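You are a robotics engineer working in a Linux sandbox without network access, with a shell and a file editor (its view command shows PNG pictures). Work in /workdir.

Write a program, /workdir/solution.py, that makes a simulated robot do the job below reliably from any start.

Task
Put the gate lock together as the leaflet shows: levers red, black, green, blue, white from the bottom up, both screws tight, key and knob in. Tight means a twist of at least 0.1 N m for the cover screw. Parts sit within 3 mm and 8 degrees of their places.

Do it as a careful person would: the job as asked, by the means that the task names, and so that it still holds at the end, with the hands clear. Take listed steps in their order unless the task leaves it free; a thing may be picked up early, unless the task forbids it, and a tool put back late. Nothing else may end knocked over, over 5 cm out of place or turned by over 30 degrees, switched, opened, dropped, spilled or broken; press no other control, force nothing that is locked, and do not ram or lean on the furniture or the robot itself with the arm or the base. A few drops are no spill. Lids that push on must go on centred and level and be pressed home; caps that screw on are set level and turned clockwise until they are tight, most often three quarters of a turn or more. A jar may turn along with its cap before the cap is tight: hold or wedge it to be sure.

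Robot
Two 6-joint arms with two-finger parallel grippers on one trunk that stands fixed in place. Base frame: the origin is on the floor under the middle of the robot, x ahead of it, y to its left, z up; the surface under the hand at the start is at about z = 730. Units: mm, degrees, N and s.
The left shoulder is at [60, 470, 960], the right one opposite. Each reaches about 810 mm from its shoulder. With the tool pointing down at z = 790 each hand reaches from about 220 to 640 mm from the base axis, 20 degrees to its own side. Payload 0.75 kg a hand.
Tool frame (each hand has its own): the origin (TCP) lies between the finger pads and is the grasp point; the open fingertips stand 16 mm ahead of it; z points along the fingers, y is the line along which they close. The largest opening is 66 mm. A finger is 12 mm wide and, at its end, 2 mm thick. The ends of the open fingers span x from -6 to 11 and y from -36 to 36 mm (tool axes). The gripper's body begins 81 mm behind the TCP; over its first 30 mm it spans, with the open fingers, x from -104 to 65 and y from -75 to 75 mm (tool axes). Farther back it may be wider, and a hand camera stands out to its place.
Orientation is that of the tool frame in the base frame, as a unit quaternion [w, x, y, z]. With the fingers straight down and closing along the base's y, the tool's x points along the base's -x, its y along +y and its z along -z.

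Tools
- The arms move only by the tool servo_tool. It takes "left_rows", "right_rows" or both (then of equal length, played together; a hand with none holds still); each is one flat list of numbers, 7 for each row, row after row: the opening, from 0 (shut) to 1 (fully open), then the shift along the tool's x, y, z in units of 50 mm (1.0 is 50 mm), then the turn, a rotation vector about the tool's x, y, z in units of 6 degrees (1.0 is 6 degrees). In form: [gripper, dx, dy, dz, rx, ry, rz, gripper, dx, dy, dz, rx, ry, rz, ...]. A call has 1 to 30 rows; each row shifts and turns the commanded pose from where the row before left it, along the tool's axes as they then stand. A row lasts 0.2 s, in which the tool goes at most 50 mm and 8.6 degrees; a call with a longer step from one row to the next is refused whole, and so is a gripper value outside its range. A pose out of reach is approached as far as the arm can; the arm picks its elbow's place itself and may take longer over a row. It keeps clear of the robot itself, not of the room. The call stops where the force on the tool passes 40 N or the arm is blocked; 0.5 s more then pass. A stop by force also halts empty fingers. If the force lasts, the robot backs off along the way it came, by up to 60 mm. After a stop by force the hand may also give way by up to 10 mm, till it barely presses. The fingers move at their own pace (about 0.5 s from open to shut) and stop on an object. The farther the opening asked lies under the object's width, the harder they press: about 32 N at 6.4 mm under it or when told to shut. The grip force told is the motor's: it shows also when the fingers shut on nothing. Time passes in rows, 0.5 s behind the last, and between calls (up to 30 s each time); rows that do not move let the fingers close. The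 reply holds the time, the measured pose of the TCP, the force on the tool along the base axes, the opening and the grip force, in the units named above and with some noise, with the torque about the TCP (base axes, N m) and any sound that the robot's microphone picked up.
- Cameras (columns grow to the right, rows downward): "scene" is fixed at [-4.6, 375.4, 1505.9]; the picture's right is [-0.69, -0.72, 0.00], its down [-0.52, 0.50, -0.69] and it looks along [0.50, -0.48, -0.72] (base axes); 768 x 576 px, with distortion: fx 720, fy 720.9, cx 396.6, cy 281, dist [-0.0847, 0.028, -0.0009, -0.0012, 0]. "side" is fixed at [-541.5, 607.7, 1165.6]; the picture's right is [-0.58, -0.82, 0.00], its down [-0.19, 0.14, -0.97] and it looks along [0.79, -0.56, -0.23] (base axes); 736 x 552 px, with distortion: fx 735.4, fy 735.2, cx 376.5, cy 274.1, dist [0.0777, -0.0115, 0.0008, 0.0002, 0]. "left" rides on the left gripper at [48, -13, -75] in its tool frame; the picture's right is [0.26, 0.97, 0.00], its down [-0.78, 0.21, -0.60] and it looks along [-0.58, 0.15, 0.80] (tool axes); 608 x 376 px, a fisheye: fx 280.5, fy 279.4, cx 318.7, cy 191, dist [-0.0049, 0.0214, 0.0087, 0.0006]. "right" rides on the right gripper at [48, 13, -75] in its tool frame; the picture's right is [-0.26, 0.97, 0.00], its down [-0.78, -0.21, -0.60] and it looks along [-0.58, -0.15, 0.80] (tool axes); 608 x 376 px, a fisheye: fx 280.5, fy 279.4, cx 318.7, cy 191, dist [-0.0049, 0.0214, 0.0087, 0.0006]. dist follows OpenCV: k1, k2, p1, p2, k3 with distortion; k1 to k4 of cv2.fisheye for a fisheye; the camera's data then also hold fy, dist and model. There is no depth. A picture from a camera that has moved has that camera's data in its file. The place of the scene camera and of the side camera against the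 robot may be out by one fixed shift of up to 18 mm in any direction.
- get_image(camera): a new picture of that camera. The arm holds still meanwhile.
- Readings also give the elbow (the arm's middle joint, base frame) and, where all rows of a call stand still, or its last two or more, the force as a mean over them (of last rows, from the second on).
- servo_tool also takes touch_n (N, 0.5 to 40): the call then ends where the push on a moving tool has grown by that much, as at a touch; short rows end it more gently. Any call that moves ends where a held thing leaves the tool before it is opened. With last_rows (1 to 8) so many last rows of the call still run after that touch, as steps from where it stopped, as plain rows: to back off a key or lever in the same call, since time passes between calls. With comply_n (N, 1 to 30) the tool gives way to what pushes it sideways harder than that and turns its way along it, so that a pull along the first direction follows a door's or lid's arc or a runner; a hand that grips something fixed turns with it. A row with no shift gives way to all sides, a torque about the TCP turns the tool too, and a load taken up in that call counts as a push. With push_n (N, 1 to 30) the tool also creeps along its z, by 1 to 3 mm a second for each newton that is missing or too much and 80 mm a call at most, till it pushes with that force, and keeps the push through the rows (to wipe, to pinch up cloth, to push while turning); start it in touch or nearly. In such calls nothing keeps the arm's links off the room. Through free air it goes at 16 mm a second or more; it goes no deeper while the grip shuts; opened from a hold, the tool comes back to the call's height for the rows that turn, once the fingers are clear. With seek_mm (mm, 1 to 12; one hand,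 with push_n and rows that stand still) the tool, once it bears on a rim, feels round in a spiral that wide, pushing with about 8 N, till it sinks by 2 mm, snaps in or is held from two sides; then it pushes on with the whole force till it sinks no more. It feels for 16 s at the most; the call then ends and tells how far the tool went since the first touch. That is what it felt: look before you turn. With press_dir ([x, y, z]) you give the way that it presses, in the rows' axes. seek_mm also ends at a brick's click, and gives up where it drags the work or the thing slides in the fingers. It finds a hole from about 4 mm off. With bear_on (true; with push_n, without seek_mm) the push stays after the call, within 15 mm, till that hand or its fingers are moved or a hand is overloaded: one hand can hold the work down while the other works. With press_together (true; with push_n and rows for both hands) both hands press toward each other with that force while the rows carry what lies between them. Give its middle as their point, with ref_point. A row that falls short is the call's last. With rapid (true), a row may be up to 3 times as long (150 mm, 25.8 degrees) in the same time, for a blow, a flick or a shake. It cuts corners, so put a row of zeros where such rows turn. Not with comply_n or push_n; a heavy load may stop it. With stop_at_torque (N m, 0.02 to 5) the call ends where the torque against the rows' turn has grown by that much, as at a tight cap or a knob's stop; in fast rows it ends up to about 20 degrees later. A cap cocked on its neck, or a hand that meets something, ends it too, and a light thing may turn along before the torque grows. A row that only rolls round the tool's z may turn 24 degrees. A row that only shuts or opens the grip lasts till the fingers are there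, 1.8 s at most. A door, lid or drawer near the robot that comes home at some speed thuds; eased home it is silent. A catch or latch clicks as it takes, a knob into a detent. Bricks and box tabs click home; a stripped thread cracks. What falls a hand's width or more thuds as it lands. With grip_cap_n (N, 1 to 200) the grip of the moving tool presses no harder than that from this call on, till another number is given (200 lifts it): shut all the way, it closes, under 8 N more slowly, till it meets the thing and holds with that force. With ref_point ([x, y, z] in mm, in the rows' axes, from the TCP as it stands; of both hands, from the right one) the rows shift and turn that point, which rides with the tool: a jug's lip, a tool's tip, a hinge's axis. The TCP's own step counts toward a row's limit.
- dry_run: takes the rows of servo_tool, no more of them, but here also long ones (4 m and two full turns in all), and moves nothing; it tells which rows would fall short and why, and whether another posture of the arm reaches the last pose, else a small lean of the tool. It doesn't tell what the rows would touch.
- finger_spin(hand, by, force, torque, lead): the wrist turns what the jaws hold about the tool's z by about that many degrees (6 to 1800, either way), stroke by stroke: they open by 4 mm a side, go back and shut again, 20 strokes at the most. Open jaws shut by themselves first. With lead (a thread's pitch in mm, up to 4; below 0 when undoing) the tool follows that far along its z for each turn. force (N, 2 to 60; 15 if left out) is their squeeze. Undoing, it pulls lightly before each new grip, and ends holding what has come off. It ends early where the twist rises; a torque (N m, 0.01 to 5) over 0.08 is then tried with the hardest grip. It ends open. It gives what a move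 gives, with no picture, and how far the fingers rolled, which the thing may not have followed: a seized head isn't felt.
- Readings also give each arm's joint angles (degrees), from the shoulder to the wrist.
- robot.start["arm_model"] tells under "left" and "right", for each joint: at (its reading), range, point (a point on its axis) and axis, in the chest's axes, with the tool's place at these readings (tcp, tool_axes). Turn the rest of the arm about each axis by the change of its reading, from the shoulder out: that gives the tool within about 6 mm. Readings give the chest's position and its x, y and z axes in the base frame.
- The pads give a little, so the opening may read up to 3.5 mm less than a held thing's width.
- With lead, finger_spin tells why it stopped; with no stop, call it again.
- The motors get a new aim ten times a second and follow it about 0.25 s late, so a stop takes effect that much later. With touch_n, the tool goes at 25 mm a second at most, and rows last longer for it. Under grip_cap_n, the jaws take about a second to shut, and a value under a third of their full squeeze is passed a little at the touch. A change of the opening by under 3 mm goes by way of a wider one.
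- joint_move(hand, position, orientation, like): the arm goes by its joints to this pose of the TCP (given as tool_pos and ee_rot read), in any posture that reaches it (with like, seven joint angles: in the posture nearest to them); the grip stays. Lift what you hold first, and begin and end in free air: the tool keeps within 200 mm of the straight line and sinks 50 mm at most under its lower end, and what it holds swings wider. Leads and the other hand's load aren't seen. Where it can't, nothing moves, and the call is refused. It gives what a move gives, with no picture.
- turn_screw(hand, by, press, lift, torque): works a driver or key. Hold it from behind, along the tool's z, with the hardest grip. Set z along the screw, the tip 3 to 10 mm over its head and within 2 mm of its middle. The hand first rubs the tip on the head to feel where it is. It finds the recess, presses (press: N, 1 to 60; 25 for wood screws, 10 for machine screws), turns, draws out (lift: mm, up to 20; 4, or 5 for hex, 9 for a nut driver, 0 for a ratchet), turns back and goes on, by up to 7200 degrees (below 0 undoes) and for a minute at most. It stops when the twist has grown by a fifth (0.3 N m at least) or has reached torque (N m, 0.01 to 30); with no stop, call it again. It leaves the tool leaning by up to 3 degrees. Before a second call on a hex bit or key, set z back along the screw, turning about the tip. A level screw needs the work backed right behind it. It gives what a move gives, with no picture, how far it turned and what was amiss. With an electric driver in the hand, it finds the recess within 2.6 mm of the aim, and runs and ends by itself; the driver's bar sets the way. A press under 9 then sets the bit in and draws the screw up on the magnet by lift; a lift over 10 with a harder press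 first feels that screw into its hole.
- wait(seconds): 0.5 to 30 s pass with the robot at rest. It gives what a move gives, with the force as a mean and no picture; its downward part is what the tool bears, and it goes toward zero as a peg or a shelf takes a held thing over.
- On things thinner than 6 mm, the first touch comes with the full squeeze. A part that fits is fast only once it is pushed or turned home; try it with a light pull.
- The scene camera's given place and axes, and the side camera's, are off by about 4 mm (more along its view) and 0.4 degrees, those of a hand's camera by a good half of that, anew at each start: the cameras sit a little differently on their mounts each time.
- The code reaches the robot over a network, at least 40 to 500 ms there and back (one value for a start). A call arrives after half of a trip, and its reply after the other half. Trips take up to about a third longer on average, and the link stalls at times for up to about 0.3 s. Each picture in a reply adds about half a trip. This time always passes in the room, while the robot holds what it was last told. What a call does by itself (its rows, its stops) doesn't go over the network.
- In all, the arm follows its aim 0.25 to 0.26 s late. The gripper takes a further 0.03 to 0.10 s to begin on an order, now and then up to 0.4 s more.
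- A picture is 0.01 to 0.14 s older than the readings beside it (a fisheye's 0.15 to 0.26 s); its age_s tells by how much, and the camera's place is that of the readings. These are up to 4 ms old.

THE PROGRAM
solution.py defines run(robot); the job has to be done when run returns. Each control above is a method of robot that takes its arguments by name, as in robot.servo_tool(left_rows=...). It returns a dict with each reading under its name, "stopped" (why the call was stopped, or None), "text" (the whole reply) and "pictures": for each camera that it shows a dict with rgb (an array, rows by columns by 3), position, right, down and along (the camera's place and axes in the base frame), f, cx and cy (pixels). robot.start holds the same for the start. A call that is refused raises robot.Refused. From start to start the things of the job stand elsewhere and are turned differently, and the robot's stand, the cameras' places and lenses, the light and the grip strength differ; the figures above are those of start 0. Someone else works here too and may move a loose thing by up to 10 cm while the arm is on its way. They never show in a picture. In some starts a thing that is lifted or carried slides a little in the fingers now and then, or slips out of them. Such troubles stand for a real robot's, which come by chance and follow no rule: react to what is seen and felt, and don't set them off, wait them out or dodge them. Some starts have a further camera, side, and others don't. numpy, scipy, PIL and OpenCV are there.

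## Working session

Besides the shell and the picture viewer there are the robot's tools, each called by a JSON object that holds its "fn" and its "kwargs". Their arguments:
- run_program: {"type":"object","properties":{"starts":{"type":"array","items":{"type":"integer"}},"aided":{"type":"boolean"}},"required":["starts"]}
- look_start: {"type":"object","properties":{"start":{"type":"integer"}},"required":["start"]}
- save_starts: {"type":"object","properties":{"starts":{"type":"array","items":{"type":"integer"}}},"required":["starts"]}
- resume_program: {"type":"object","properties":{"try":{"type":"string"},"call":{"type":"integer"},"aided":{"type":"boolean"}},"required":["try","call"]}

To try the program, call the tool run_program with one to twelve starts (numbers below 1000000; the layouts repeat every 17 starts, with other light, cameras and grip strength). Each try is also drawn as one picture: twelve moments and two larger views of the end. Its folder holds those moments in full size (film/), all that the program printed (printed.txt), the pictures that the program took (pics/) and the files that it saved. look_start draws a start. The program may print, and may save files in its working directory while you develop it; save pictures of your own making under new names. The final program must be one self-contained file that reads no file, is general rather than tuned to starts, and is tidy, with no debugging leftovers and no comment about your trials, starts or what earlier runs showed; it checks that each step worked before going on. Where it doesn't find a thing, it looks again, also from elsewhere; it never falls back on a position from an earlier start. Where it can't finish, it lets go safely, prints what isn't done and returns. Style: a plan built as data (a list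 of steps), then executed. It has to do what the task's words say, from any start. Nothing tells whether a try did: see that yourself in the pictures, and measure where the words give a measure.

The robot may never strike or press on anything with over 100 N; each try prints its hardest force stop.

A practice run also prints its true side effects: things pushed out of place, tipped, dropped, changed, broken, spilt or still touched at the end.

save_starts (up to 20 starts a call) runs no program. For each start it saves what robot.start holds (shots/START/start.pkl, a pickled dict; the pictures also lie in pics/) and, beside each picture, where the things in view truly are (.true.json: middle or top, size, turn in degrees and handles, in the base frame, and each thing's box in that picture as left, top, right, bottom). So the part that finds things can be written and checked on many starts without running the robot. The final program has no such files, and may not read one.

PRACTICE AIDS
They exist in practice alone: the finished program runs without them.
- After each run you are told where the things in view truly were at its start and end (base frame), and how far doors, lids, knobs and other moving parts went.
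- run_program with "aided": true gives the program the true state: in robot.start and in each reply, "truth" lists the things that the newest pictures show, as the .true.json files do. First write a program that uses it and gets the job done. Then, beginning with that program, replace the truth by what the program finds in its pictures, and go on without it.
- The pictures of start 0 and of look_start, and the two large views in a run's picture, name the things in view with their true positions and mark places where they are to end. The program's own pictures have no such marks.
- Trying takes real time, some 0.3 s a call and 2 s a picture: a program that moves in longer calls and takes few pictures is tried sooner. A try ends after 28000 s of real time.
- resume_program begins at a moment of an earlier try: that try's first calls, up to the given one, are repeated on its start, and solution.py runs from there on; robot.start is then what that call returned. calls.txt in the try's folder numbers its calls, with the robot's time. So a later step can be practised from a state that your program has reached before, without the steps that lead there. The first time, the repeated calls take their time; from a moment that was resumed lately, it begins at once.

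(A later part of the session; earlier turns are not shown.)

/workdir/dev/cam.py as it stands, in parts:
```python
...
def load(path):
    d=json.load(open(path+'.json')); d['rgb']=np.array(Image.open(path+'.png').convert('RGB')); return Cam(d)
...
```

```bash
cd /workdir; cat > solution.py <<'EOF'
import numpy as np, pickle, os, time
from scipy.spatial.transform import Rotation as Rot
def pose(r,h):
    q=r[h+'_ee_rot']; return np.array(r[h+'_tool_pos'],float), Rot.from_quat([q[1],q[2],q[3],q[0]])
DOWN=Rot.from_matrix(np.diag([-1.,1,-1]))
def rows(p0,R0,p1,R1,g,step=40):
    dr=(R0.inv()*R1).as_rotvec(); n=int(max(1,np.ceil(np.linalg.norm(p1-p0)/step),np.ceil(np.degrees(np.linalg.norm(dr))/8)))
    out=[]
    for i in range(n):
        Ri=R0*Rot.from_rotvec(dr*i/n)
        out+=[g]+list(Ri.inv().apply((p1-p0)/n)/50)+list(np.degrees(dr/n)/6)
    return [float(x) for x in out]
def run(robot):
    print(os.getcwd(), os.listdir('.'), os.path.exists('/workdir/dev'))
    S={'r':robot.start}
    def go(h,p,R,g=1):
        p0,R0=pose(S['r'],h); t=time.time()
        r=robot.servo_tool(**{h+'_rows':rows(p0,R0,np.array(p,float),R,g)}); S['r']=r
        p1,R1=pose(r,h)
        print(h,'err',(p1-p).round(1),np.degrees((R1*R.inv()).as_rotvec()).round(1),r['stopped'],list(r.get('pictures',{})),r['time'],round(time.time()-t,2),r[h+'_force'])
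        return r
    def pic(h):
        t=time.time(); r=robot.get_image(camera=h); print('pic',round(time.time()-t,2),list(r.keys())); return r
    r=go('right',[400,-200,977],DOWN); print(r['text'])
    r=go('right',[400,-200,977],DOWN)
    r=robot.servo_tool(right_rows=[1,0,0,0,0,0,0]*2);print(r['right_tool_pos']);S['r']=r
    r=robot.servo_tool(right_rows=[1,0,0,0,0,0,0]*2);print(r['right_tool_pos']);S['r']=r
    print(pic('right')['text'])
    R=Rot.from_euler('y',-25,degrees=True)*DOWN
    n=np.array([-0.87,0,0.5]); up=np.array([.5,0,.87])
    for h,ys in (('right',[-260,-180,-100]),('left',[70,-15])):
        for y in ys:
            for v in (195,120,45):
                c=np.array([725,y,730])+up*v
                al=R.apply([-.58,-.15 if h=='right' else .15,.8])
                cam=c-al*135
                p=cam-R.apply([48,13 if h=='right' else -13,-75])
                p[2]=max(p[2],850)
                go(h,p,R); pic(h)
        go(h,[400,-300 if h=='right' else 250,977],DOWN)
EOF
```

```text
(no output)
```

{"fn": "run_program", "kwargs": {"starts": [0], "aided": true}}

```text
start 0: the program ran to its end; ended at 31 s after 37 calls; force stops 0; side effects: none; picture: runs/002_start0/film.png
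truly, at the start (base frame, mm): lock case middle [466.0, -105.0, 748.0], turned -89.0 degrees; dead bolt middle [419.0, -334.0, 742.0], turned -77.0 degrees; brass ward ring middle [555.0, -1.0, 734.0], turned 26.0 degrees; red-marked lock lever middle [595.0, 205.0, 746.0], turned -88.0 degrees; black-marked lock lever middle [442.0, 199.0, 746.0], turned -88.0 degrees; green-marked lock lever middle [648.0, 207.0, 746.0], turned -88.0 degrees; blue-marked lock lever middle [493.0, 201.0, 746.0], turned -88.0 degrees; white-marked lock lever middle [543.0, 203.0, 746.0], turned -88.0 degrees; bevelled latch middle [328.0, -416.0, 742.0], turned -91.0 degrees; brass follower middle [375.0, 137.0, 743.0], turned -24.0 degrees; lock cover plate middle [550.0, -357.0, 751.0], turned -88.0 degrees; gate key middle [608.0, -89.0, 779.0], turned -80.0 degrees; brass door knob middle [343.0, -248.0, 767.0], turned 119.0 degrees; cover screw middle [360.0, 29.0, 742.0], turned 164.0 degrees; cover screw middle [381.0, -28.0, 742.0], turned -37.0 degrees; cross screwdriver middle [295.0, 9.0, 745.0], turned -98.0 degrees
truly, at the end (base frame, mm): lock case middle [466.0, -105.0, 748.0], turned -89.0 degrees; dead bolt middle [419.0, -334.0, 742.0], turned -77.0 degrees; brass ward ring middle [555.0, -1.0, 734.0], turned 26.0 degrees; red-marked lock lever middle [595.0, 205.0, 746.0], turned -88.0 degrees; black-marked lock lever middle [442.0, 199.0, 746.0], turned -88.0 degrees; green-marked lock lever middle [648.0, 207.0, 746.0], turned -88.0 degrees; blue-marked lock lever middle [493.0, 201.0, 746.0], turned -88.0 degrees; white-marked lock lever middle [543.0, 203.0, 746.0], turned -88.0 degrees; bevelled latch middle [328.0, -416.0, 742.0], turned -91.0 degrees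; brass follower middle [375.0, 137.0, 743.0], turned -24.0 degrees; lock cover plate middle [550.0, -357.0, 751.0], turned -88.0 degrees; gate key middle [608.0, -89.0, 779.0], turned -80.0 degrees; brass door knob middle [343.0, -248.0, 767.0], turned 119.0 degrees; cover screw middle [360.0, 29.0, 742.0], turned 164.0 degrees; cover screw middle [381.0, -28.0, 742.0], turned -37.0 degrees; lever rest middle [543.0, 204.0, 737.0], turned -88.0 degrees
.0, 0.0], [0.0, 0.0, 1.0]]
right err [-0.4  0.6  0.4] [0.2 0.1 0.2] None [] 2.2 0.68 [3.1, 1.8, 0.6]
[399.5, -199.5, 977.4]
[399.4, -199.6, 977.5]
pic 1.58 ['stopped', 'text', 'taken', 'truth', 'pictures']
taken
right err [-135.2   18.8   23.2] [ 0.7  9.3 -0.3] None [] 7.0 1.81 [-0.4, 0.2, -0.6]
pic 2.01 ['stopped', 'text', 'taken', 'truth', 'pictures']
right err [-91.9  18.7  80.1] [0.5 8.3 0.2] None [] 8.2 0.95 [-0.3, 0.0, 0.5]
pic 1.47 ['stopped', 'text', 'taken', 'truth', 'pictures']
right err [-1.2 -0.4 10.7] [ 0.7  0.  -0.2] None [] 9.9 1.32 [0.7, 0.4, -0.2]
pic 1.75 ['stopped', 'text', 'taken', 'truth', 'pictures']
right err [-73.7 -79.6 -50.6] [ 0.9 -1.   0.1] None [] 11.1 0.65 [-1.8, -0.6, 0.9]
pic 1.47 ['stopped', 'text', 'taken', 'truth', 'pictures']
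right err [-37.8 -79.6   8.8] [ 0.6 -0.4 -0.2] None [] 12.4 0.96 [-0.9, -0.1, -0.6]
pic 1.83 ['stopped', 'text', 'taken', 'truth', 'pictures']
right err [ -1.  -74.4  11.2] [ 0.7 -0.7  0. ] None [] 13.7 0.86 [0.6, -0.9, 1.8]
pic 1.41 ['stopped', 'text', 'taken', 'truth', 'pictures']
right err [ -75.9 -153.4  -55.8] [ 0.7 -0.9  0.1] None [] 14.8 0.82 [1.0, -0.1, 0.6]
pic 1.29 ['stopped', 'text', 'taken', 'truth', 'pictures']
right err [ -39.1 -151.6    9.3] [ 0.7 -0.9  0.1] None [] 16.1 0.69 [-0.3, -0.7, 0.4]
pic 1.31 ['stopped', 'text', 'taken', 'truth', 'pictures']
right err [  -3.  -148.    10.6] [ 0.7 -0.9  0.1] None [] 17.3 0.82 [-0.1, 0.0, 0.6]
pic 1.32 ['stopped', 'text', 'taken', 'truth', 'pictures']
right err [ 5.  -1.3 -7.7] [-0.5 -0.6  0.2] None [] 20.3 2.16 [2.8, 1.8, 0.2]
left err [-205.4   93.4   32.7] [ 0.4 15.4 -0.3] None [] 22.1 1.35 [-2.2, 1.8, 0.1]
pic 1.43 ['stopped', 'text', 'taken', 'truth', 'pictures']
left err [-166.4   93.2  100.2] [ 0.3 14.8 -0.2] None [] 23.3 0.88 [-2.7, 1.9, 0.4]
pic 1.57 ['stopped', 'text', 'taken', 'truth', 'pictures']
left err [-127.4   92.2   99.5] [ 0.1 14.6 -0.1] None [] 24.5 0.62 [-1.5, 0.9, 0.4]
pic 1.19 ['stopped', 'text', 'taken', 'truth', 'pictures']
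left err [-200.8  176.2   33. ] [-0.2 14.2 -0.3] None [] 25.8 0.86 [-0.3, 0.3, 0.5]
pic 1.23 ['stopped', 'text', 'taken', 'truth', 'pictures']
left err [-163.3  176.2   98. ] [-0.2 14.2 -0.3] None [] 27.0 0.81 [-0.1, 0.8, -0.4]
pic 1.29 ['stopped', 'text', 'taken', 'truth', 'pictures']
left err [-124.4  175.8   99.3] [-0.3 13.7 -0.3] None [] 28.3 0.71 [0.3, 0.8, 0.2]
pic 1.24 ['stopped', 'text', 'taken', 'truth', 'pictures']
left err [ 1.4 -2.4 -9.9] [0.9 0.5 0.3] None [] 30.6 1.91 [2.1, -2.3, 0.7]
```

```bash
cd /workdir; ls runs runs/002_start0 runs/002_start0/pics | head -70; head -c 2500 runs/002_start0/printed.txt; head -c 1000 runs/002_start0/calls.txt
```

```text
runs:
002_start0

runs/002_start0:
calls.txt
film
film.png
pics
printed.txt
solution.py

runs/002_start0/pics:
000_left.json
000_left.png
000_right.json
000_right.png
000_scene.json
000_scene.png
000_side.json
000_side.png
005_right.json
005_right.png
008_right.json
008_right.png
010_right.json
010_right.png
012_right.json
012_right.png
014_right.json
014_right.png
017_right.json
017_right.png
019_right.json
019_right.png
021_right.json
021_right.png
023_right.json
023_right.png
025_right.json
025_right.png
029_left.json
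029_left.png
032_left.json
032_left.png
034_left.json
034_left.png
036_left.json
036_left.png
038_left.json
038_left.png
040_left.json
040_left.png
/workdir/runs/002_start0 ['.link', 'solution.py', 'printed.txt', 'pics'] True
right err [ 1.1  0.6 -5.6] [-0.7  0.8 -0.3] None [] 1.3 1.07 [3.4, 1.1, 0.7]
time: 1.3
left_tool_pos: [421.0, 230.5, 977.3]
left_ee_rot: [-0.008, 0.001, 1.0, 0.004]
left_force: [-1.1, 1.1, -1.6]
left_wrist_torque: [-0.02, -0.06, 0.03]
left_width: 66.0
left_finger_force: 0.0
left_joint angles: [33.5, 16.4, 0.0, 84.0, 0.1, 80.7, 33.3]
left_elbow: [176.5, 389.8, 1227.2]
right_tool_pos: [401.1, -199.4, 971.4]
right_ee_rot: [-0.007, 0.003, 1.0, -0.006]
right_force: [3.4, 1.1, 0.7]
right_wrist_torque: [-0.08, 0.07, 0.0]
right_width: 66.4
right_finger_force: 0.1
right_joint angles: [38.4, 17.0, 0.0, 84.2, 0.0, 79.8, 38.7]
right_elbow: [174.4, -378.8, 1228.6]
right joints allow a turn about the tool's z of: [130.0, -210.0]
chest position: [0.1, 0.0, 959.9]
chest axes: [[1.0, 0.0, 0.0], [0.0, 1.0, 0.0], [0.0, 0.0, 1.0]]
right err [-0.4  0.6  0.4] [0.2 0.1 0.2] None [] 2.2 0.68 [3.1, 1.8, 0.6]
[399.5, -199.5, 977.4]
[399.4, -199.6, 977.5]
pic 1.58 ['stopped', 'text', 'taken', 'truth', 'pictures']
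taken
right err [-135.2   18.8   23.2] [ 0.7  9.3 -0.3] None [] 7.0 1.81 [-0.4, 0.2, -0.6]
pic 2.01 ['stopped', 'text', 'taken', 'truth', 'pictures']
right err [-91.9  18.7  80.1] [0.5 8.3 0.2] None [] 8.2 0.95 [-0.3, 0.0, 0.5]
pic 1.47 ['stopped', 'text', 'taken', 'truth', 'pictures']
right err [-1.2 -0.4 10.7] [ 0.7  0.  -0.2] None [] 9.9 1.32 [0.7, 0.4, -0.2]
pic 1.75 ['stopped', 'text', 'taken', 'truth', 'pictures']
right err [-73.7 -79.6 -50.6] [ 0.9 -1.   0.1] None [] 11.1 0.65 [-1.8, -0.6, 0.9]
pic 1.47 ['stopped', 'text', 'taken', 'truth', 'pictures']
right err [-37.8 -79.6   8.8] [ 0.6 -0.4 -0.2] None [] 12.4 0.96 [-0.9, -0.1, -0.6]
pic 1.83 ['stopped', 'text', 'taken', 'truth', 'pictures']
right err [ -1.  -74.4  11.2] [ 0.7 -0.7  0. ] None [] 13.7 0.86 [0.6, -0.9, 1.8]
pic 1.41 ['stopped', 'text', 'taken', 'truth', 'pictures']
right err [ -75.9 -153.4  -55.8] [ 0.7 -0.9  0.1] None [] 14.8 0.82 [1.0, -0.1, 0.6]
pic 1.29 ['stopped', 'text', 'taken', 'truth', 'pictures']
right err [ -39.1 -151.6    9.3] [ 0.7 -0.9  0.1] None [] 16.1 0.69 [-0.3, -0.7, 0.4]
pic 1.31 ['stopped', 'text', 'taken', 'truth', 'pictures']
right err [  -3.  -148.    10.6] [ 0.7 -0.9  0.1] None [] 17.3 0.82 [-0.1, 0.0, 0.6]
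pic 1.32 ['stopped', 'text', 'taken', 'truth', 'pictures']
right err [ 5.  -1.3 -7.7] [-0.5 -0.6  0.2] None [] 20.3 2.16 [2.8, 1.8, 0.2]
left err [-205.4   93.4   32.7] [ 0.4 15.4 -0.3] None [] 221 1.3 s servo_tool
2 2.2 s servo_tool
3 3.3 s servo_tool
4 4.5 s servo_tool
5 4.7 s get_image
6 7.0 s servo_tool
7 7.2 s get_image
8 8.2 s servo_tool
9 8.4 s get_image
10 9.9 s servo_tool
11 10.0 s get_image
12 11.1 s servo_tool
13 11.3 s get_image
14 12.4 s servo_tool
15 12.6 s get_image
16 13.7 s servo_tool
17 13.8 s get_image
18 14.8 s servo_tool
19 15.1 s get_image
20 16.1 s servo_tool
21 16.3 s get_image
22 17.3 s servo_tool
23 17.5 s get_image
24 20.3 s servo_tool
25 22.1 s servo_tool
26 22.3 s get_image
27 23.3 s servo_tool
28 23.5 s get_image
29 24.5 s servo_tool
30 24.8 s get_image
31 25.8 s servo_tool
32 25.9 s get_image
33 27.0 s servo_tool
34 27.3 s get_image
35 28.3 s servo_tool
36 28.5 s get_image
37 30.6 s servo_tool
```

```bash
cd /workdir; cat > dev/mont.py <<'EOF'
import sys
from PIL import Image, ImageDraw
def mont(files,out,cols=3,scale=1,rot=0,crop=None):
    ims=[]
    for f in files:
        im=Image.open(f).convert('RGB')
        if crop: im=im.crop(crop)
        if rot: im=im.rotate(rot,expand=True)
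        im=im.resize((int(im.width*scale),int(im.height*scale)),Image.LANCZOS)
        ImageDraw.Draw(im).text((3,3),f.split('/')[-1][:-4],fill=(255,255,0)); ims.append(im)
    w=max(i.width for i in ims);h=max(i.height for i in ims)
    M=Image.new('RGB',(w*min(cols,len(ims)),h*((len(ims)+cols-1)//cols)))
    for i,im in enumerate(ims): M.paste(im,((i%cols)*w,(i//cols)*h))
    M.save(out)
if __name__=='__main__':
    import argparse
    a=argparse.ArgumentParser();a.add_argument('f',nargs='+');a.add_argument('-c',type=int,default=3);a.add_argument('-s',type=float,default=1);a.add_argument('-r',type=int,default=0);a.add_argument('-o',default='/workdir/m1.png');a.add_argument('-x',type=int,nargs=4)
    a=a.parse_args();mont(a.f,a.o,a.c,a.s,a.r,a.x)
EOF
cd runs/002_start0/pics; python3 /workdir/dev/mont.py 008_right.png 010_right.png 012_right.png 021_right.png 036_left.png 034_left.png -r 180
```

```text
(no output)
```

View /workdir/m1.png

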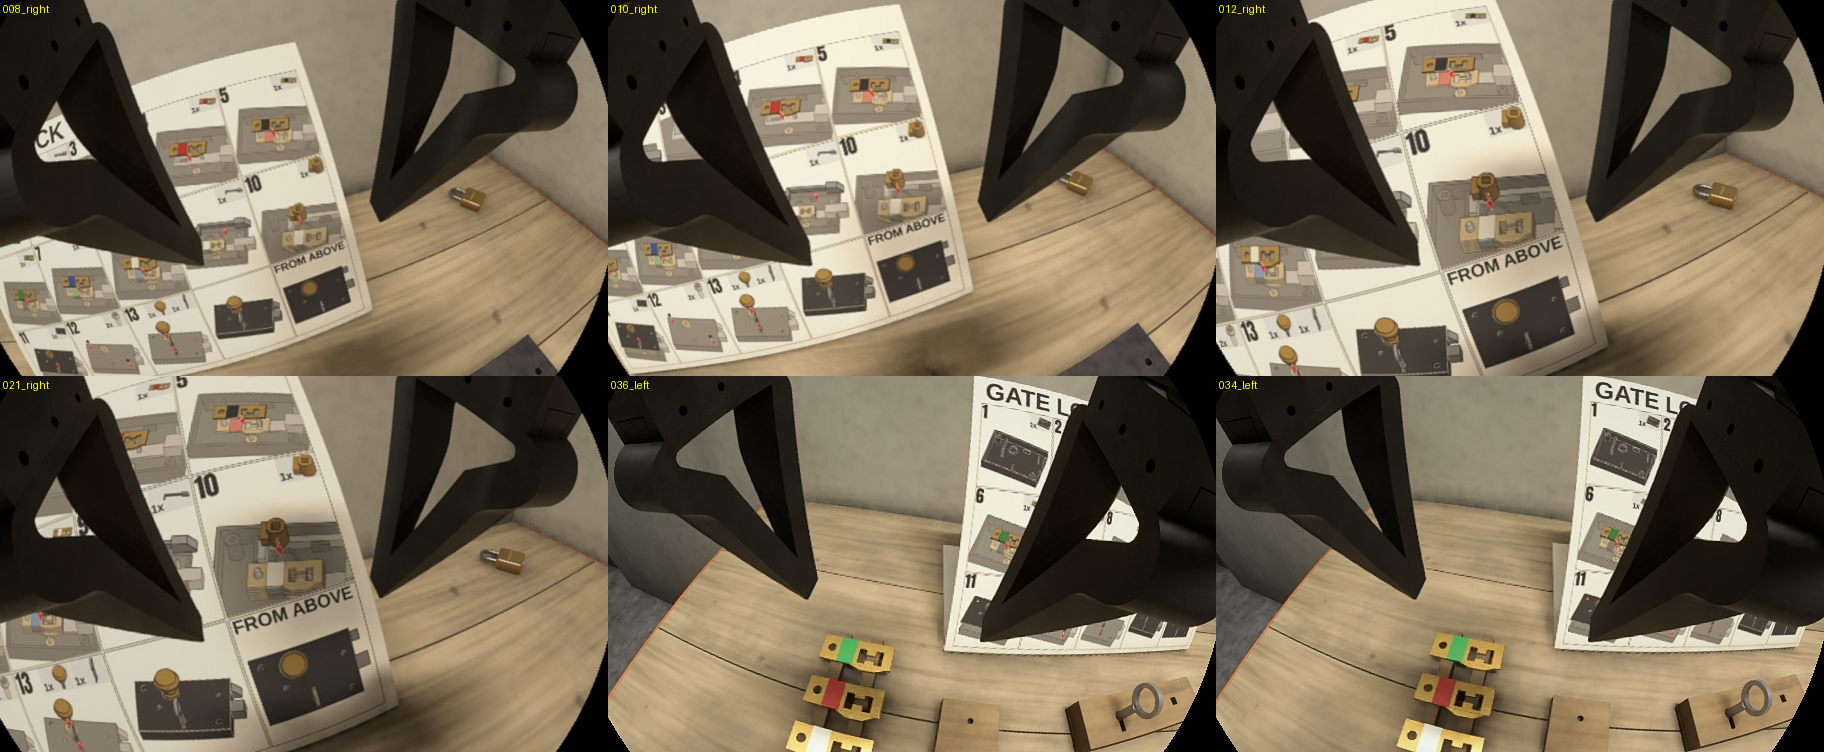

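```bash
cd /workdir; cat > dev/kin.py <<'EOF'
import numpy as np
from scipy.spatial.transform import Rotation as Rot
def rx(a): return Rot.from_euler('x',a,degrees=True).as_matrix()
def ry(a): return Rot.from_euler('y',a,degrees=True).as_matrix()
def rz(a): return Rot.from_euler('z',a,degrees=True).as_matrix()
L1,L2,L3,OFF=305.9,300.0,199.8,11.3
SH={'left':np.array([60.,470,960]),'right':np.array([60.,-470,960])}
DOWN=np.diag([-1.,1,-1])
def fk(h,j):
    s=1 if h=='right' else -1
    B=rz(s*j[0]); w=SH[h]+B@(L1*ry(j[1]+OFF)[:,2]+L2*ry(j[1]+j[3])[:,2])
    R=B@ry(j[1]+j[3])@rz(s*j[4])@ry(j[5])@rz(s*j[6])
    return w+L3*R[:,2],R
def ik(h,p,R):
    s=1 if h=='right' else -1
    w=np.asarray(p,float)-L3*R[:,2]-SH[h]; d=np.linalg.norm(w)
    if d>L1+L2: return None,d
    phi=np.degrees(np.arctan2(w[1],w[0])); a=np.degrees(np.arctan2(np.hypot(w[0],w[1]),w[2]))
    a1=a-np.degrees(np.arccos((L1*L1+d*d-L2*L2)/(2*L1*d))); a2=a+np.degrees(np.arccos((L2*L2+d*d-L1*L1)/(2*L2*d)))
    M=(rz(phi)@ry(a2)).T@R
    e=Rot.from_matrix(M).as_euler('ZYZ',degrees=True)
    return np.array([s*phi,a1-OFF,0,a2-a1+OFF,s*e[0],e[1],s*e[2]]),d
def pose(r,h):
    q=r[h+'_ee_rot']; return np.array(r[h+'_tool_pos'],float), Rot.from_quat([q[1],q[2],q[3],q[0]]).as_matrix()
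def quat(R):
    q=Rot.from_matrix(R).as_quat(); return [float(q[3]),float(q[0]),float(q[1]),float(q[2])]
def rows(p0,R0,p1,R1,g,step=40,ang=8):
    dr=Rot.from_matrix(R0.T@R1).as_rotvec(); n=int(max(1,np.ceil(np.linalg.norm(p1-p0)/step),np.ceil(np.degrees(np.linalg.norm(dr))/ang)))
    out=[]
    for i in range(n):
        Ri=R0@Rot.from_rotvec(dr*i/n).as_matrix()
        out+=[g]+list(Ri.T@((p1-p0)/n)/50)+list(np.degrees(dr/n)/6)
    return [float(x) for x in out]
if __name__=='__main__':
    import pickle
    for s in range(4):
        d=pickle.load(open(f'/workdir/shots/{s}/start.pkl','rb'))
        for h in SH:
            m=d['arm_model'][h]; p,R=fk(h,m['at']); P,Q=pose(d,h)
            print((p-P).round(1),(p-[0,0,960]-m['tcp']).round(1),np.degrees(Rot.from_matrix(R@Q.T).as_rotvec()).round(2),(ik(h,P,Q)[0]-m['at']).round(2))
EOF
python3 dev/kin.py
cat > solution.py <<'EOF'
import sys; sys.path.insert(0,'/workdir/dev')
from kin import *
import pickle
def run(robot):
    S={'r':robot.start}; log=[]
    def go(h,p,R,g=1):
        p=np.array(p,float); j,d=ik(h,p,R)
        if j is None or d>600: print('unreach',h,p,d); return False
        p0,R0=pose(S['r'],h)
        rw=rows(p0,R0,p,R,g)
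        r=robot.servo_tool(**{h+'_rows':rw}); S['r']=r
        p1,R1=pose(r,h)
        print(h,round(d),'err',(p1-p).round(1),np.degrees(Rot.from_matrix(R1@R.T).as_rotvec()).round(1),r['stopped'],r[h+'_force'],r[h+'_joint angles'])
        return True
    def pic(h):
        r=robot.get_image(camera=h); log.append((S['r'],r)); return r
    def look(h,c,R,dist):
        al=R@[-.58,-.15 if h=='right' else .15,.8]
        p=np.array(c,float)-al*dist-R@[48,13 if h=='right' else -13,-75]
        if go(h,p,R): pic(h)
    up=np.array([.5,0,.87])
    # leaflet
    go('left',[350,300,1000],DOWN)
    go('right',[450,-250,1000],rz(90)@DOWN)
    go('right',[450,-250,1000],rz(179)@DOWN)
    for y,v in [(-260,195),(-190,195),(-110,195),(-110,120),(-190,120),(-260,120),(-260,60),(-190,60),(-110,60)]:
        R=rz(25)@ry(-72)@rz(180)@DOWN
        look('right',np.array([735,y,730])+up*v,R,150)
    go('right',[450,-250,1000],rz(179)@DOWN)
    go('right',[400,-350,1000],rz(90)@DOWN)
    go('left',[400,250,1000],rz(-90)@DOWN)
    go('left',[400,250,1000],rz(-179)@DOWN)
    for y,v in [(60,195),(-20,195),(-20,120),(50,120),(50,60),(-20,60)]:
        R=rz(-25)@ry(-75)@rz(180)@DOWN
        look('left',np.array([715,y,730])+up*v,R,150)
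    pickle.dump(log,open('log.pkl','wb'))
EOF
```

```text
[ 0.4 -0.  -0. ] [ 0.3 -0.2 -0.1] [ 0.03  0.03 -0.07] [ 0.02 -0.1   0.    0.14  0.01 -0.09  0.08]
[ 0.1  0.1 -0.4] [ 0.2  0.2 -0.2] [-0.03  0.02  0.04] [-0.   -0.07  0.    0.03 -0.    0.01  0.03]
[ 0.2 -0.2 -0.3] [ 0.3 -0.2 -0.2] [ 0.    0.04 -0.02] [-0.   -0.08  0.    0.05 -0.02 -0.01  0.02]
[ 0.2  0.1 -0.2] [ 0.1  0.2 -0.3] [ 0.03  0.05 -0.03] [ 0.04 -0.07  0.    0.07 -0.06 -0.01  0.  ]
[ 0.1 -0.4 -0.1] [ 0.1 -0.3 -0.2] [ 0.05  0.08 -0.08] [-0.01 -0.15  0.    0.22 -0.03 -0.15  0.08]
[ 0.1  0.1 -0.2] [ 0.2  0.3 -0.1] [-0.04  0.03  0.02] [-0.   -0.06  0.    0.05  0.01 -0.03  0.02]
[ 0.1 -0.2 -0.4] [ 0.1 -0.3 -0.3] [-0.03  0.1  -0.03] [ 0.03 -0.07  0.    0.05 -0.1  -0.    0.05]
[ 0.1  0.3 -0.1] [ 0.2  0.3 -0.1] [-0.   -0.03  0.  ] [-0.03 -0.04  0.    0.04  0.02  0.02 -0.03]
```

{"fn": "run_program", "kwargs": {"starts": [0], "aided": true}}

```text
start 0: the program ran to its end; ended at 31 s after 23 calls; force stops 0; side effects: lock leaflet is still touched; picture: runs/003_start0/film.png
truly, at the start (base frame, mm): lock case middle [466.0, -105.0, 748.0], turned -89.0 degrees; dead bolt middle [419.0, -334.0, 742.0], turned -77.0 degrees; brass ward ring middle [555.0, -1.0, 734.0], turned 26.0 degrees; red-marked lock lever middle [595.0, 205.0, 746.0], turned -88.0 degrees; black-marked lock lever middle [442.0, 199.0, 746.0], turned -88.0 degrees; green-marked lock lever middle [648.0, 207.0, 746.0], turned -88.0 degrees; blue-marked lock lever middle [493.0, 201.0, 746.0], turned -88.0 degrees; white-marked lock lever middle [543.0, 203.0, 746.0], turned -88.0 degrees; bevelled latch middle [328.0, -416.0, 742.0], turned -91.0 degrees; brass follower middle [375.0, 137.0, 743.0],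 turned -24.0 degrees; lock cover plate middle [550.0, -357.0, 751.0], turned -88.0 degrees; gate key middle [608.0, -89.0, 779.0], turned -80.0 degrees; brass door knob middle [343.0, -248.0, 767.0], turned 119.0 degrees; cover screw middle [360.0, 29.0, 742.0], turned 164.0 degrees; cover screw middle [381.0, -28.0, 742.0], turned -37.0 degrees; cross screwdriver middle [295.0, 9.0, 745.0], turned -98.0 degrees
truly, at the end (base frame, mm): lock case middle [466.0, -105.0, 748.0], turned -89.0 degrees; dead bolt middle [419.0, -334.0, 742.0], turned -77.0 degrees; brass ward ring middle [555.0, -1.0, 734.0], turned 26.0 degrees; red-marked lock lever middle [595.0, 205.0, 746.0], turned -88.0 degrees; black-marked lock lever middle [442.0, 199.0, 746.0], turned -88.0 degrees; green-marked lock lever middle [648.0, 207.0, 746.0], turned -88.0 degrees; blue-marked lock lever middle [493.0, 201.0, 746.0], turned -88.0 degrees; white-marked lock lever middle [543.0, 203.0, 746.0], turned -88.0 degrees; bevelled latch middle [328.0, -416.0, 742.0], turned -91.0 degrees; brass follower middle [375.0, 137.0, 743.0], turned -24.0 degrees; lock cover plate middle [550.0, -357.0, 751.0], turned -88.0 degrees; gate key middle [607.0, -90.0, 779.0], turned -80.0 degrees; brass door knob middle [343.0, -248.0, 767.0], turned 119.0 degrees; cover screw middle [360.0, 29.0, 742.0], turned 164.0 degrees; cover screw middle [381.0, -28.0, 742.0], turned -37.0 degrees; lock leaflet middle [808.0, -89.0, 863.0], turned -85.0 degrees
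left 413 err [ 1.9 -1.1 -1.1] [ 0.2  0.2 -0.2] None [2.1, -1.6, 0.5] [30.4, -2.5, 0.0, 104.7, 0.0, 78.1, 30.2]
right 508 err [-0.6  0.3 -4.5] [ 0.1  0.4 -0.2] None [-2.1, -0.1, -2.1] [29.4, 18.2, 0.0, 77.8, 0.2, 84.4, -60.4]
right 508 err [-0.7 -0.3 -2.3] [ 0.   0.6 -0. ] None [0.8, 0.6, -1.2] [29.3, 18.2, 0.0, 77.4, 0.2, 84.8, -149.8]
right 589 err [-140.1   13.8   25.4] [-5.5 27.4 -8.9] None [-3.1, -1.4, 0.3] [18.2, 31.7, 0.0, 70.9, 1.3, 32.9, -175.7]
unreach right [ 808.64964261 -211.60369453  950.64696888] 605.5860690920061
unreach right [ 808.64964261 -131.60369453  950.64696888] 633.7419621434035
right 598 err [-1.5  0.2  2.3] [-0.2  1.  -0.5] None [-3.1, -3.1, 1.9] [25.8, 70.1, 0.0, 30.3, -7.4, 8.6, -172.1]
right 568 err [ -7.2  61.3 -23.1] [-1.2  1.6 -0.6] None [1.0, 1.7, -1.0] [24.5, 67.2, 0.0, 40.5, -8.0, 2.2, -172.5]
right 550 err [ -3.2 115.6 -20.2] [-1.4  1.1 -1.4] None [5.5, 4.8, -2.7] [23.3, 65.8, 0.0, 43.0, -9.1, 0.6, -171.8]
right 524 err [ 2.5 -4.   1.7] [ 0.7 -0.  -1. ] None [4.2, 0.6, -2.7] [11.7, 56.2, 0.0, 71.1, -32.7, -22.6, -152.6]
right 543 err [-6.1 10.  18.8] [ 0.2 -1.5  1.3] None [-3.9, -1.1, 1.2] [20.0, 57.2, 0.0, 65.9, -20.2, -17.6, -162.9]
right 574 err [  2.6 -15.6   3. ] [2.  0.8 0.2] None [-3.7, -2.9, 1.7] [25.1, 65.3, 0.0, 51.2, -4.9, -8.7, -173.1]
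right 508 err [ 277.    89.4 -171.8] [ 15.9 -65.1  20.2] None [3.9, 1.7, -2.8] [24.8, 60.6, 0.0, 58.8, -4.3, -6.0, -172.6]
right 433 err [ 319.9  184.6 -168.7] [-37.1 -65.2  95.3] None [4.7, 1.8, -2.9] [24.8, 58.4, 0.0, 62.1, -0.5, -5.7, -173.6]
left 471 err [-1.3  1.6  2.2] [-0.2 -0.5  0.8] None [-3.4, 2.3, -1.2] [32.9, 8.8, 0.0, 89.9, -0.1, 80.8, -56.4]
left 471 err [-0.5  0.2  0. ] [ 0.1  0.2 -0.4] None [-2.7, 2.4, -2.0] [32.9, 9.6, 0.0, 89.2, 0.0, 81.3, -146.5]
unreach left [786.268918    82.71384465 948.96796425] 631.7583954655516
unreach left [786.268918     2.71384465 948.96796425] 674.1176050751451
unreach left [748.768918     2.71384465 883.71796425] 642.9912191986398
unreach left [748.768918    72.71384465 883.71796425] 603.6027809241708
left 583 err [-2.1 -0.6  1.7] [0.2 1.4 0.1] None [-4.7, 1.8, 4.4] [33.3, 69.8, 0.0, 43.5, -130.2, 10.6, -46.5]
unreach left [718.768918     2.71384465 831.51796425] 623.5351858251436
```

```bash
cd /workdir/runs/003_start0/pics; ls *.png | tr '\n' ' '; python3 /workdir/dev/mont.py $(ls 0[0-9][0-9]_right.png | tail -n +2 | sed -n '1p;2p;3p;6p;7p') $(ls 0*_left.png | tail -1)
```

```text
000_left.png 000_right.png 000_scene.png 000_side.png 006_right.png 008_right.png 011_right.png 013_right.png 015_right.png 017_right.png 020_right.png 028_left.png 
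```

View /workdir/m1.png

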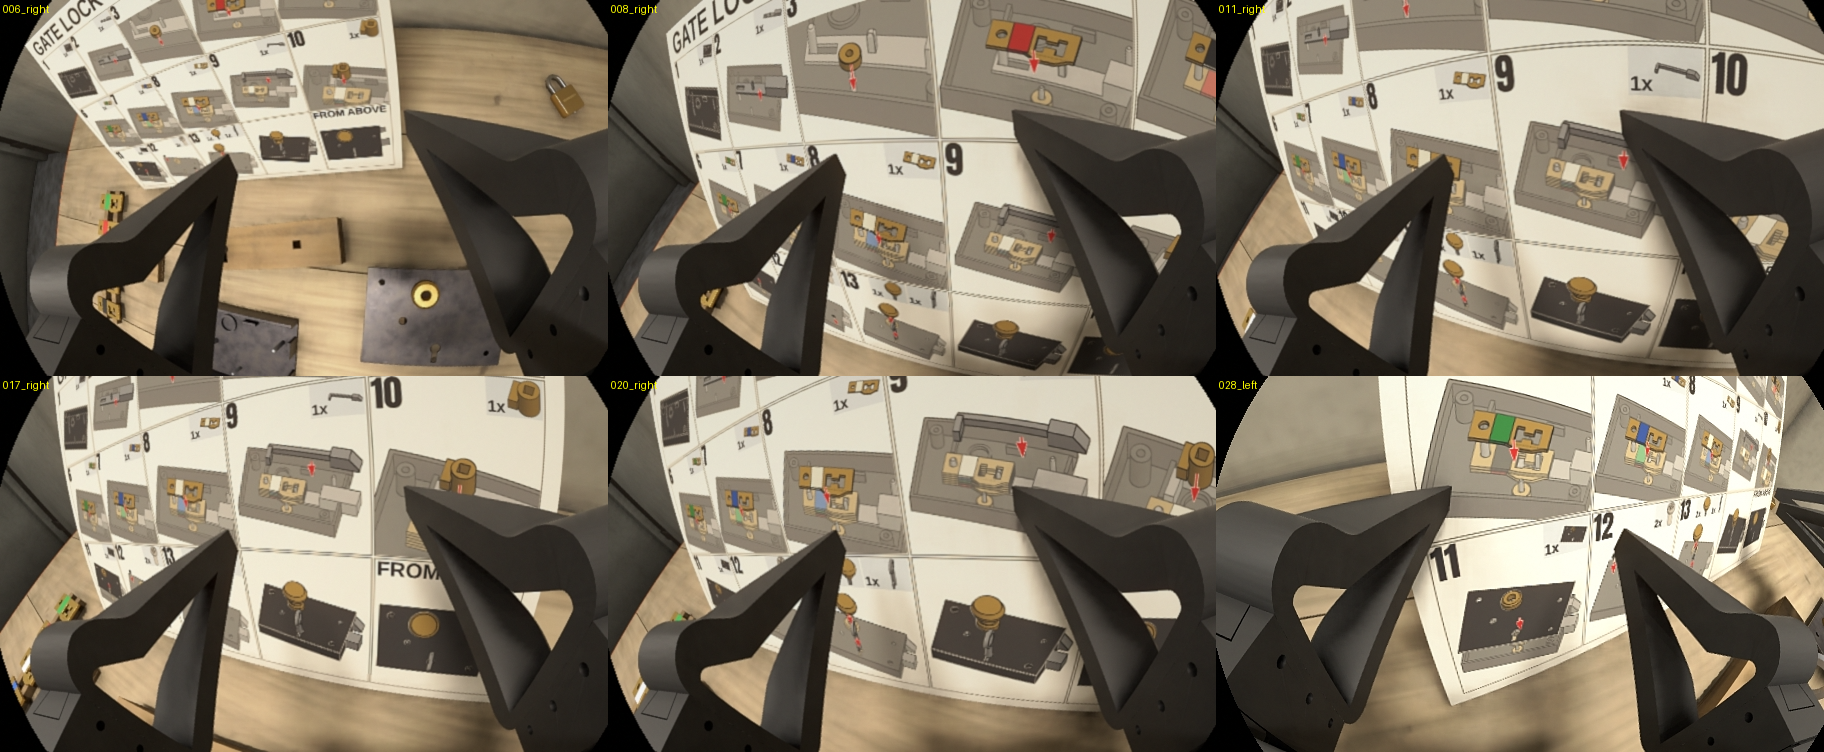

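```bash
cd /workdir; cat > dev/ex.py <<'EOF'
from kin import *
import pickle
class Ex:
    def __init__(s,robot):
        s.robot=robot; s.r=robot.start; s.log=[]; s.g={'left':1,'right':1}
        s.T={}
        s.truth(robot.start)
    def truth(s,r):
        t=r.get('truth',[])
        if isinstance(t,dict): t=t['things']
        for k in t: s.T[k['name']]=k
    def ok(s,h,p,R):
        j,d=ik(h,p,R)
        return j is not None and d<597 and abs(j[6])<168 and abs(j[4])<120 and 12<j[5]<122 and j[1]<68
    def go(s,h,p,R,lin=False,**kw):
        p=np.array(p,float)
        if not s.ok(h,p,R): print('unreach',h,p.round(),ik(h,p,R)); return False
        p0,R0=pose(s.r,h); j0=ik(h,p0,R0)[0]; j1=ik(h,p,R)[0]
        if lin: rw=rows(p0,R0,p,R,s.g[h])
        else:
            n=1
            while True:
                P=[(p0,R0)]
                for i in range(1,n+1):
                    q,Q=fk(h,j0+(j1-j0)*i/n); q[2]=p0[2]+(p[2]-p0[2])*i/n; P.append((q,Q))
                P[-1]=(p,R)
                rw=sum([rows(*a,*b,s.g[h],45,8.4) for a,b in zip(P,P[1:])],[])
                if len(rw)==7*n: break
                n+=1
        for i in range(0,len(rw),210):
            s.r=s.robot.servo_tool(**{h+'_rows':rw[i:i+210]},**kw)
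        p1,R1=pose(s.r,h); e=p1-p
        if np.abs(e).max()>12 or s.r['stopped']: print(h,'err',e.round(1),np.degrees(Rot.from_matrix(R1@R.T).as_rotvec()).round(1),s.r['stopped'],s.r[h+'_force'],s.r[h+'_joint angles'])
        return True
    def pic(s,h,tag=''):
        r=s.robot.get_image(camera=h); s.truth(r); s.log.append(dict(tag=tag,h=h,read={k:v for k,v in s.r.items() if k not in('pictures','truth')},pic=r['pictures'][h],truth=r.get('truth'))); return r
    def az(s,h,c): return np.degrees(np.arctan2(c[1]-SH[h][1],c[0]-SH[h][0]))
    def look(s,h,c,R,ztip,tag='',shift=(0,0,0)):
        al=R@[-.58,-.15 if h=='right' else .15,.8]
        c=np.array(c,float)
        off=R@[48,13 if h=='right' else -13,-75]
        low=min((R@[x,y,16])[2] for x in(-6,11) for y in(-36,36))
        z=ztip-low+off[2]
        p=c-al*(c[2]-z)/al[2]-off+shift
        if not s.ok(h,p,R): return False
        p0,R0=pose(s.r,h)
        s.go(h,p,R); s.pic(h,tag); return True
    def save(s): pickle.dump(s.log,open('log.pkl','wb'))
EOF
cat > solution.py <<'EOF'
import sys; sys.path.insert(0,'/workdir/dev')
from ex import *
def run(robot):
    e=Ex(robot); print(type(robot.start['truth']))
    T=dict(e.T)
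    def orbit(h,c,ztip,tag,views):
        a=e.az(h,c); first=True
        p0,R0=pose(e.r,h); e.go(h,[p0[0],p0[1],max(p0[2],880)],R0)
        for yaw,tilt in views:
            R=rz(a+yaw)@ry(tilt)@DOWN
            if first:
                if not e.look(h,c,R,880,tag): continue
                first=False
            e.look(h,c,R,ztip,tag)
    V=[(-160,0),(-160,30),(-110,30),(-100,0),(-50,0),(0,-15),(0,15),(50,0),(100,0),(110,30),(160,30),(160,0)]
    e.go('left',[300,350,950],DOWN)
    orbit('right',[452,-247,745],790,'case',V)
    orbit('right',[541,-464,750],785,'cover',V[::-1])
    orbit('right',[414,-476,740],775,'bolt',V)
    orbit('right',[331,-428,740],775,'latch',V[::-1])
    orbit('right',[319,-235,740],790,'driver',V[:8])
    orbit('right',[575,-180,780],835,'key',[(0,-15),(0,-30),(60,-10),(130,20),(160,30),(-160,30),(-120,20)][::-1])
    orbit('right',[469,-94,770],820,'knob',[(0,-15),(0,-30),(60,-10),(130,20),(160,30)])
    p0,R0=pose(e.r,'right'); e.go('right',p0+[0,0,80],R0)
    e.go('right',[300,-350,950],DOWN)
    orbit('left',[300,173,745],765,'screw',[(0,-25),(0,0),(90,0),(160,30)])
    orbit('left',[345,51,745],770,'lever',V[::-1])
    orbit('left',[580,161,745],770,'follower',[(-160,30),(-120,20),(-60,-10),(0,-25),(0,-10),(60,-10),(130,20),(160,30)])
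    e.save()
EOF
```

```text
(no output)
```

{"fn": "run_program", "kwargs": {"starts": [2], "aided": true}}

```text
start 2: the program ran to its end; ended at 282 s after 204 calls; force stops 0; side effects: none; picture: runs/004_start2/film.png
truly, at the start (base frame, mm): lock case middle [452.0, -247.0, 748.0], turned -85.0 degrees; dead bolt middle [414.0, -476.0, 742.0], turned -87.0 degrees; brass ward ring middle [482.0, -25.0, 734.0], turned 95.0 degrees; red-marked lock lever middle [499.0, 45.0, 746.0], turned -92.0 degrees; black-marked lock lever middle [345.0, 51.0, 746.0], turned -92.0 degrees; green-marked lock lever middle [552.0, 43.0, 746.0], turned -92.0 degrees; blue-marked lock lever middle [396.0, 49.0, 746.0], turned -92.0 degrees; white-marked lock lever middle [446.0, 47.0, 746.0], turned -92.0 degrees; bevelled latch middle [331.0, -428.0, 742.0], turned -70.0 degrees; brass follower middle [580.0, 161.0, 743.0], turned 154.0 degrees; lock cover plate middle [541.0, -464.0, 751.0], turned 89.0 degrees; gate key middle [575.0, -180.0, 779.0], turned -90.0 degrees; brass door knob middle [469.0, -94.0, 767.0], turned 91.0 degrees; cover screw middle [300.0, 173.0, 742.0], turned -153.0 degrees; cover screw middle [652.0, -315.0, 742.0], turned -19.0 degrees; cross screwdriver middle [319.0, -235.0, 745.0], turned -99.0 degrees
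truly, at the end (base frame, mm): lock case middle [452.0, -247.0, 748.0], turned -85.0 degrees; dead bolt middle [414.0, -476.0, 742.0], turned -87.0 degrees; brass ward ring middle [482.0, -25.0, 734.0], turned 95.0 degrees; red-marked lock lever middle [499.0, 45.0, 746.0], turned -92.0 degrees; black-marked lock lever middle [345.0, 51.0, 746.0], turned -92.0 degrees; green-marked lock lever middle [552.0, 43.0, 746.0], turned -92.0 degrees; blue-marked lock lever middle [396.0, 49.0, 746.0], turned -92.0 degrees; white-marked lock lever middle [446.0, 47.0, 746.0], turned -92.0 degrees; bevelled latch middle [331.0, -428.0, 742.0], turned -70.0 degrees; brass follower middle [580.0, 161.0, 743.0], turned 154.0 degrees; lock cover plate middle [541.0, -464.0, 751.0], turned 89.0 degrees; gate key middle [599.0, -228.0, 779.0], turned -88.0 degrees; brass door knob middle [469.0, -94.0, 767.0], turned 91.0 degrees; cover screw middle [300.0, 173.0, 742.0], turned -153.0 degrees; cover screw middle [652.0, -315.0, 742.0], turned -19.0 degrees; lever rest middle [447.0, 48.0, 737.0], turned -92.0 degrees
<class 'list'>
right err [ -2.1   0.1 -14.4] [-0.5  1.7 -0.1] None [0.7, -0.3, -1.8] [26.3, 33.8, 0.0, 77.9, 0.2, 69.0, -163.7]
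right err [ -3.1   3.  -12.7] [0.5 1.5 0.2] None [3.4, -1.1, -1.5] [-1.9, 45.4, 0.0, 72.4, 0.5, 63.6, -163.0]
right err [ -0.5  -0.9 -12.1] [-0.1  1.4 -0.1] None [3.7, -0.9, -2.3] [-10.0, 39.7, 0.0, 89.4, 37.4, 53.5, 76.2]
right err [ -2.4  -0.5 -16.7] [-0.3  1.6  0.2] None [0.8, -0.2, -1.9] [1.2, 40.3, 0.0, 66.6, -0.3, 73.7, 160.8]
right err [ -1.8  -0.3 -15. ] [-0.   1.3 -1.3] None [3.0, 3.2, -1.8] [31.6, 40.7, 0.0, 76.4, -18.0, 37.6, -144.7]
right err [ -2.   -0.1 -12.4] [-0.4  1.   0.3] None [4.7, 1.5, -0.3] [19.3, 42.4, 0.0, 67.9, 10.0, 67.7, -73.9]
right err [ -1.2  -0.2 -13.8] [-0.9  1.6 -0.1] None [1.1, 0.1, -2.2] [32.3, 24.6, 0.0, 95.1, -1.2, 46.1, 3.4]
right err [ -1.9   1.5 -13. ] [-0.8  0.8  0.3] None [3.2, 2.6, -1.5] [45.2, 36.0, 0.0, 88.3, -22.1, 30.5, -141.2]
left err [ 18.5 -17.3  16.2] [ 8.4  2.  14.6] None [0.8, -2.9, -0.6] [101.3, -48.0, 0.0, 157.5, -19.4, 68.0, 70.7]
left err [-144.8   72.8   74.8] [ 0.2 -9.5  5.1] None [-1.5, 2.1, 0.9] [80.1, -11.6, 0.0, 146.9, -13.5, 44.5, 43.8]
left err [-149.8  118.5   74. ] [  7.4  -7.3 -84.3] None [-0.3, 1.1, 0.5] [79.8, -11.3, 0.0, 146.7, -13.4, 44.2, 43.8]
left err [-179.1   98.1   73.2] [  34.2  -37.5 -148.8] None [-0.4, 1.0, 0.4] [79.8, -11.3, 0.0, 146.7, -13.3, 44.2, 44.1]
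left err [ -1.2   3.1 -15.6] [1.2 1.2 0. ] None [-0.2, -0.4, -2.2] [53.5, 42.4, 0.0, 62.5, 0.0, 75.5, -163.0]
left err [ 2.1 -4.2 22.1] [-0.8 -1.9  0.2] None [0.2, -0.2, 0.4] [33.8, 45.6, 0.0, 74.2, -22.4, 32.1, -140.6]
left err [ -2.8  -0.7 -15.2] [ 0.8  1.1 -0. ] None [6.5, -3.2, -1.6] [23.9, 55.4, 0.0, 56.5, 9.8, 65.8, -70.7]
left err [ -2.7  -0.2 -16.7] [ 0.2  0.9 -0.2] None [4.2, -2.2, -2.2] [26.7, 50.7, 0.0, 71.4, 22.6, 33.0, 139.5]
```

```bash
cd /workdir; cat > dev/showlog.py <<'EOF'
import sys,pickle,numpy as np
from PIL import Image, ImageDraw
L=pickle.load(open(sys.argv[1]+'/log.pkl','rb'))
idx=[i for i,l in enumerate(L) if l['tag']==sys.argv[2]]
print(idx)
if len(sys.argv)>3: idx=[idx[int(k)] for k in sys.argv[3].split(',')]
cols=3 if len(idx)>4 else 2
sc=1 if len(idx)>4 else 1.6
w,h=int(608*sc),int(376*sc)
M=Image.new('RGB',(w*cols,h*((len(idx)+cols-1)//cols)))
for n,i in enumerate(idx):
    im=Image.fromarray(L[i]['pic']['rgb']).resize((w,h),Image.LANCZOS); ImageDraw.Draw(im).text((3,3),str(i),fill=(255,255,0)); M.paste(im,((n%cols)*w,(n//cols)*h))
M.save('/workdir/m1.png')
EOF
python3 dev/showlog.py runs/004_start2 case 1,2,3,4,5,6,7,9,10
```

```text
[0, 1, 2, 3, 4, 5, 6, 7, 8, 9, 10, 11, 12]
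```

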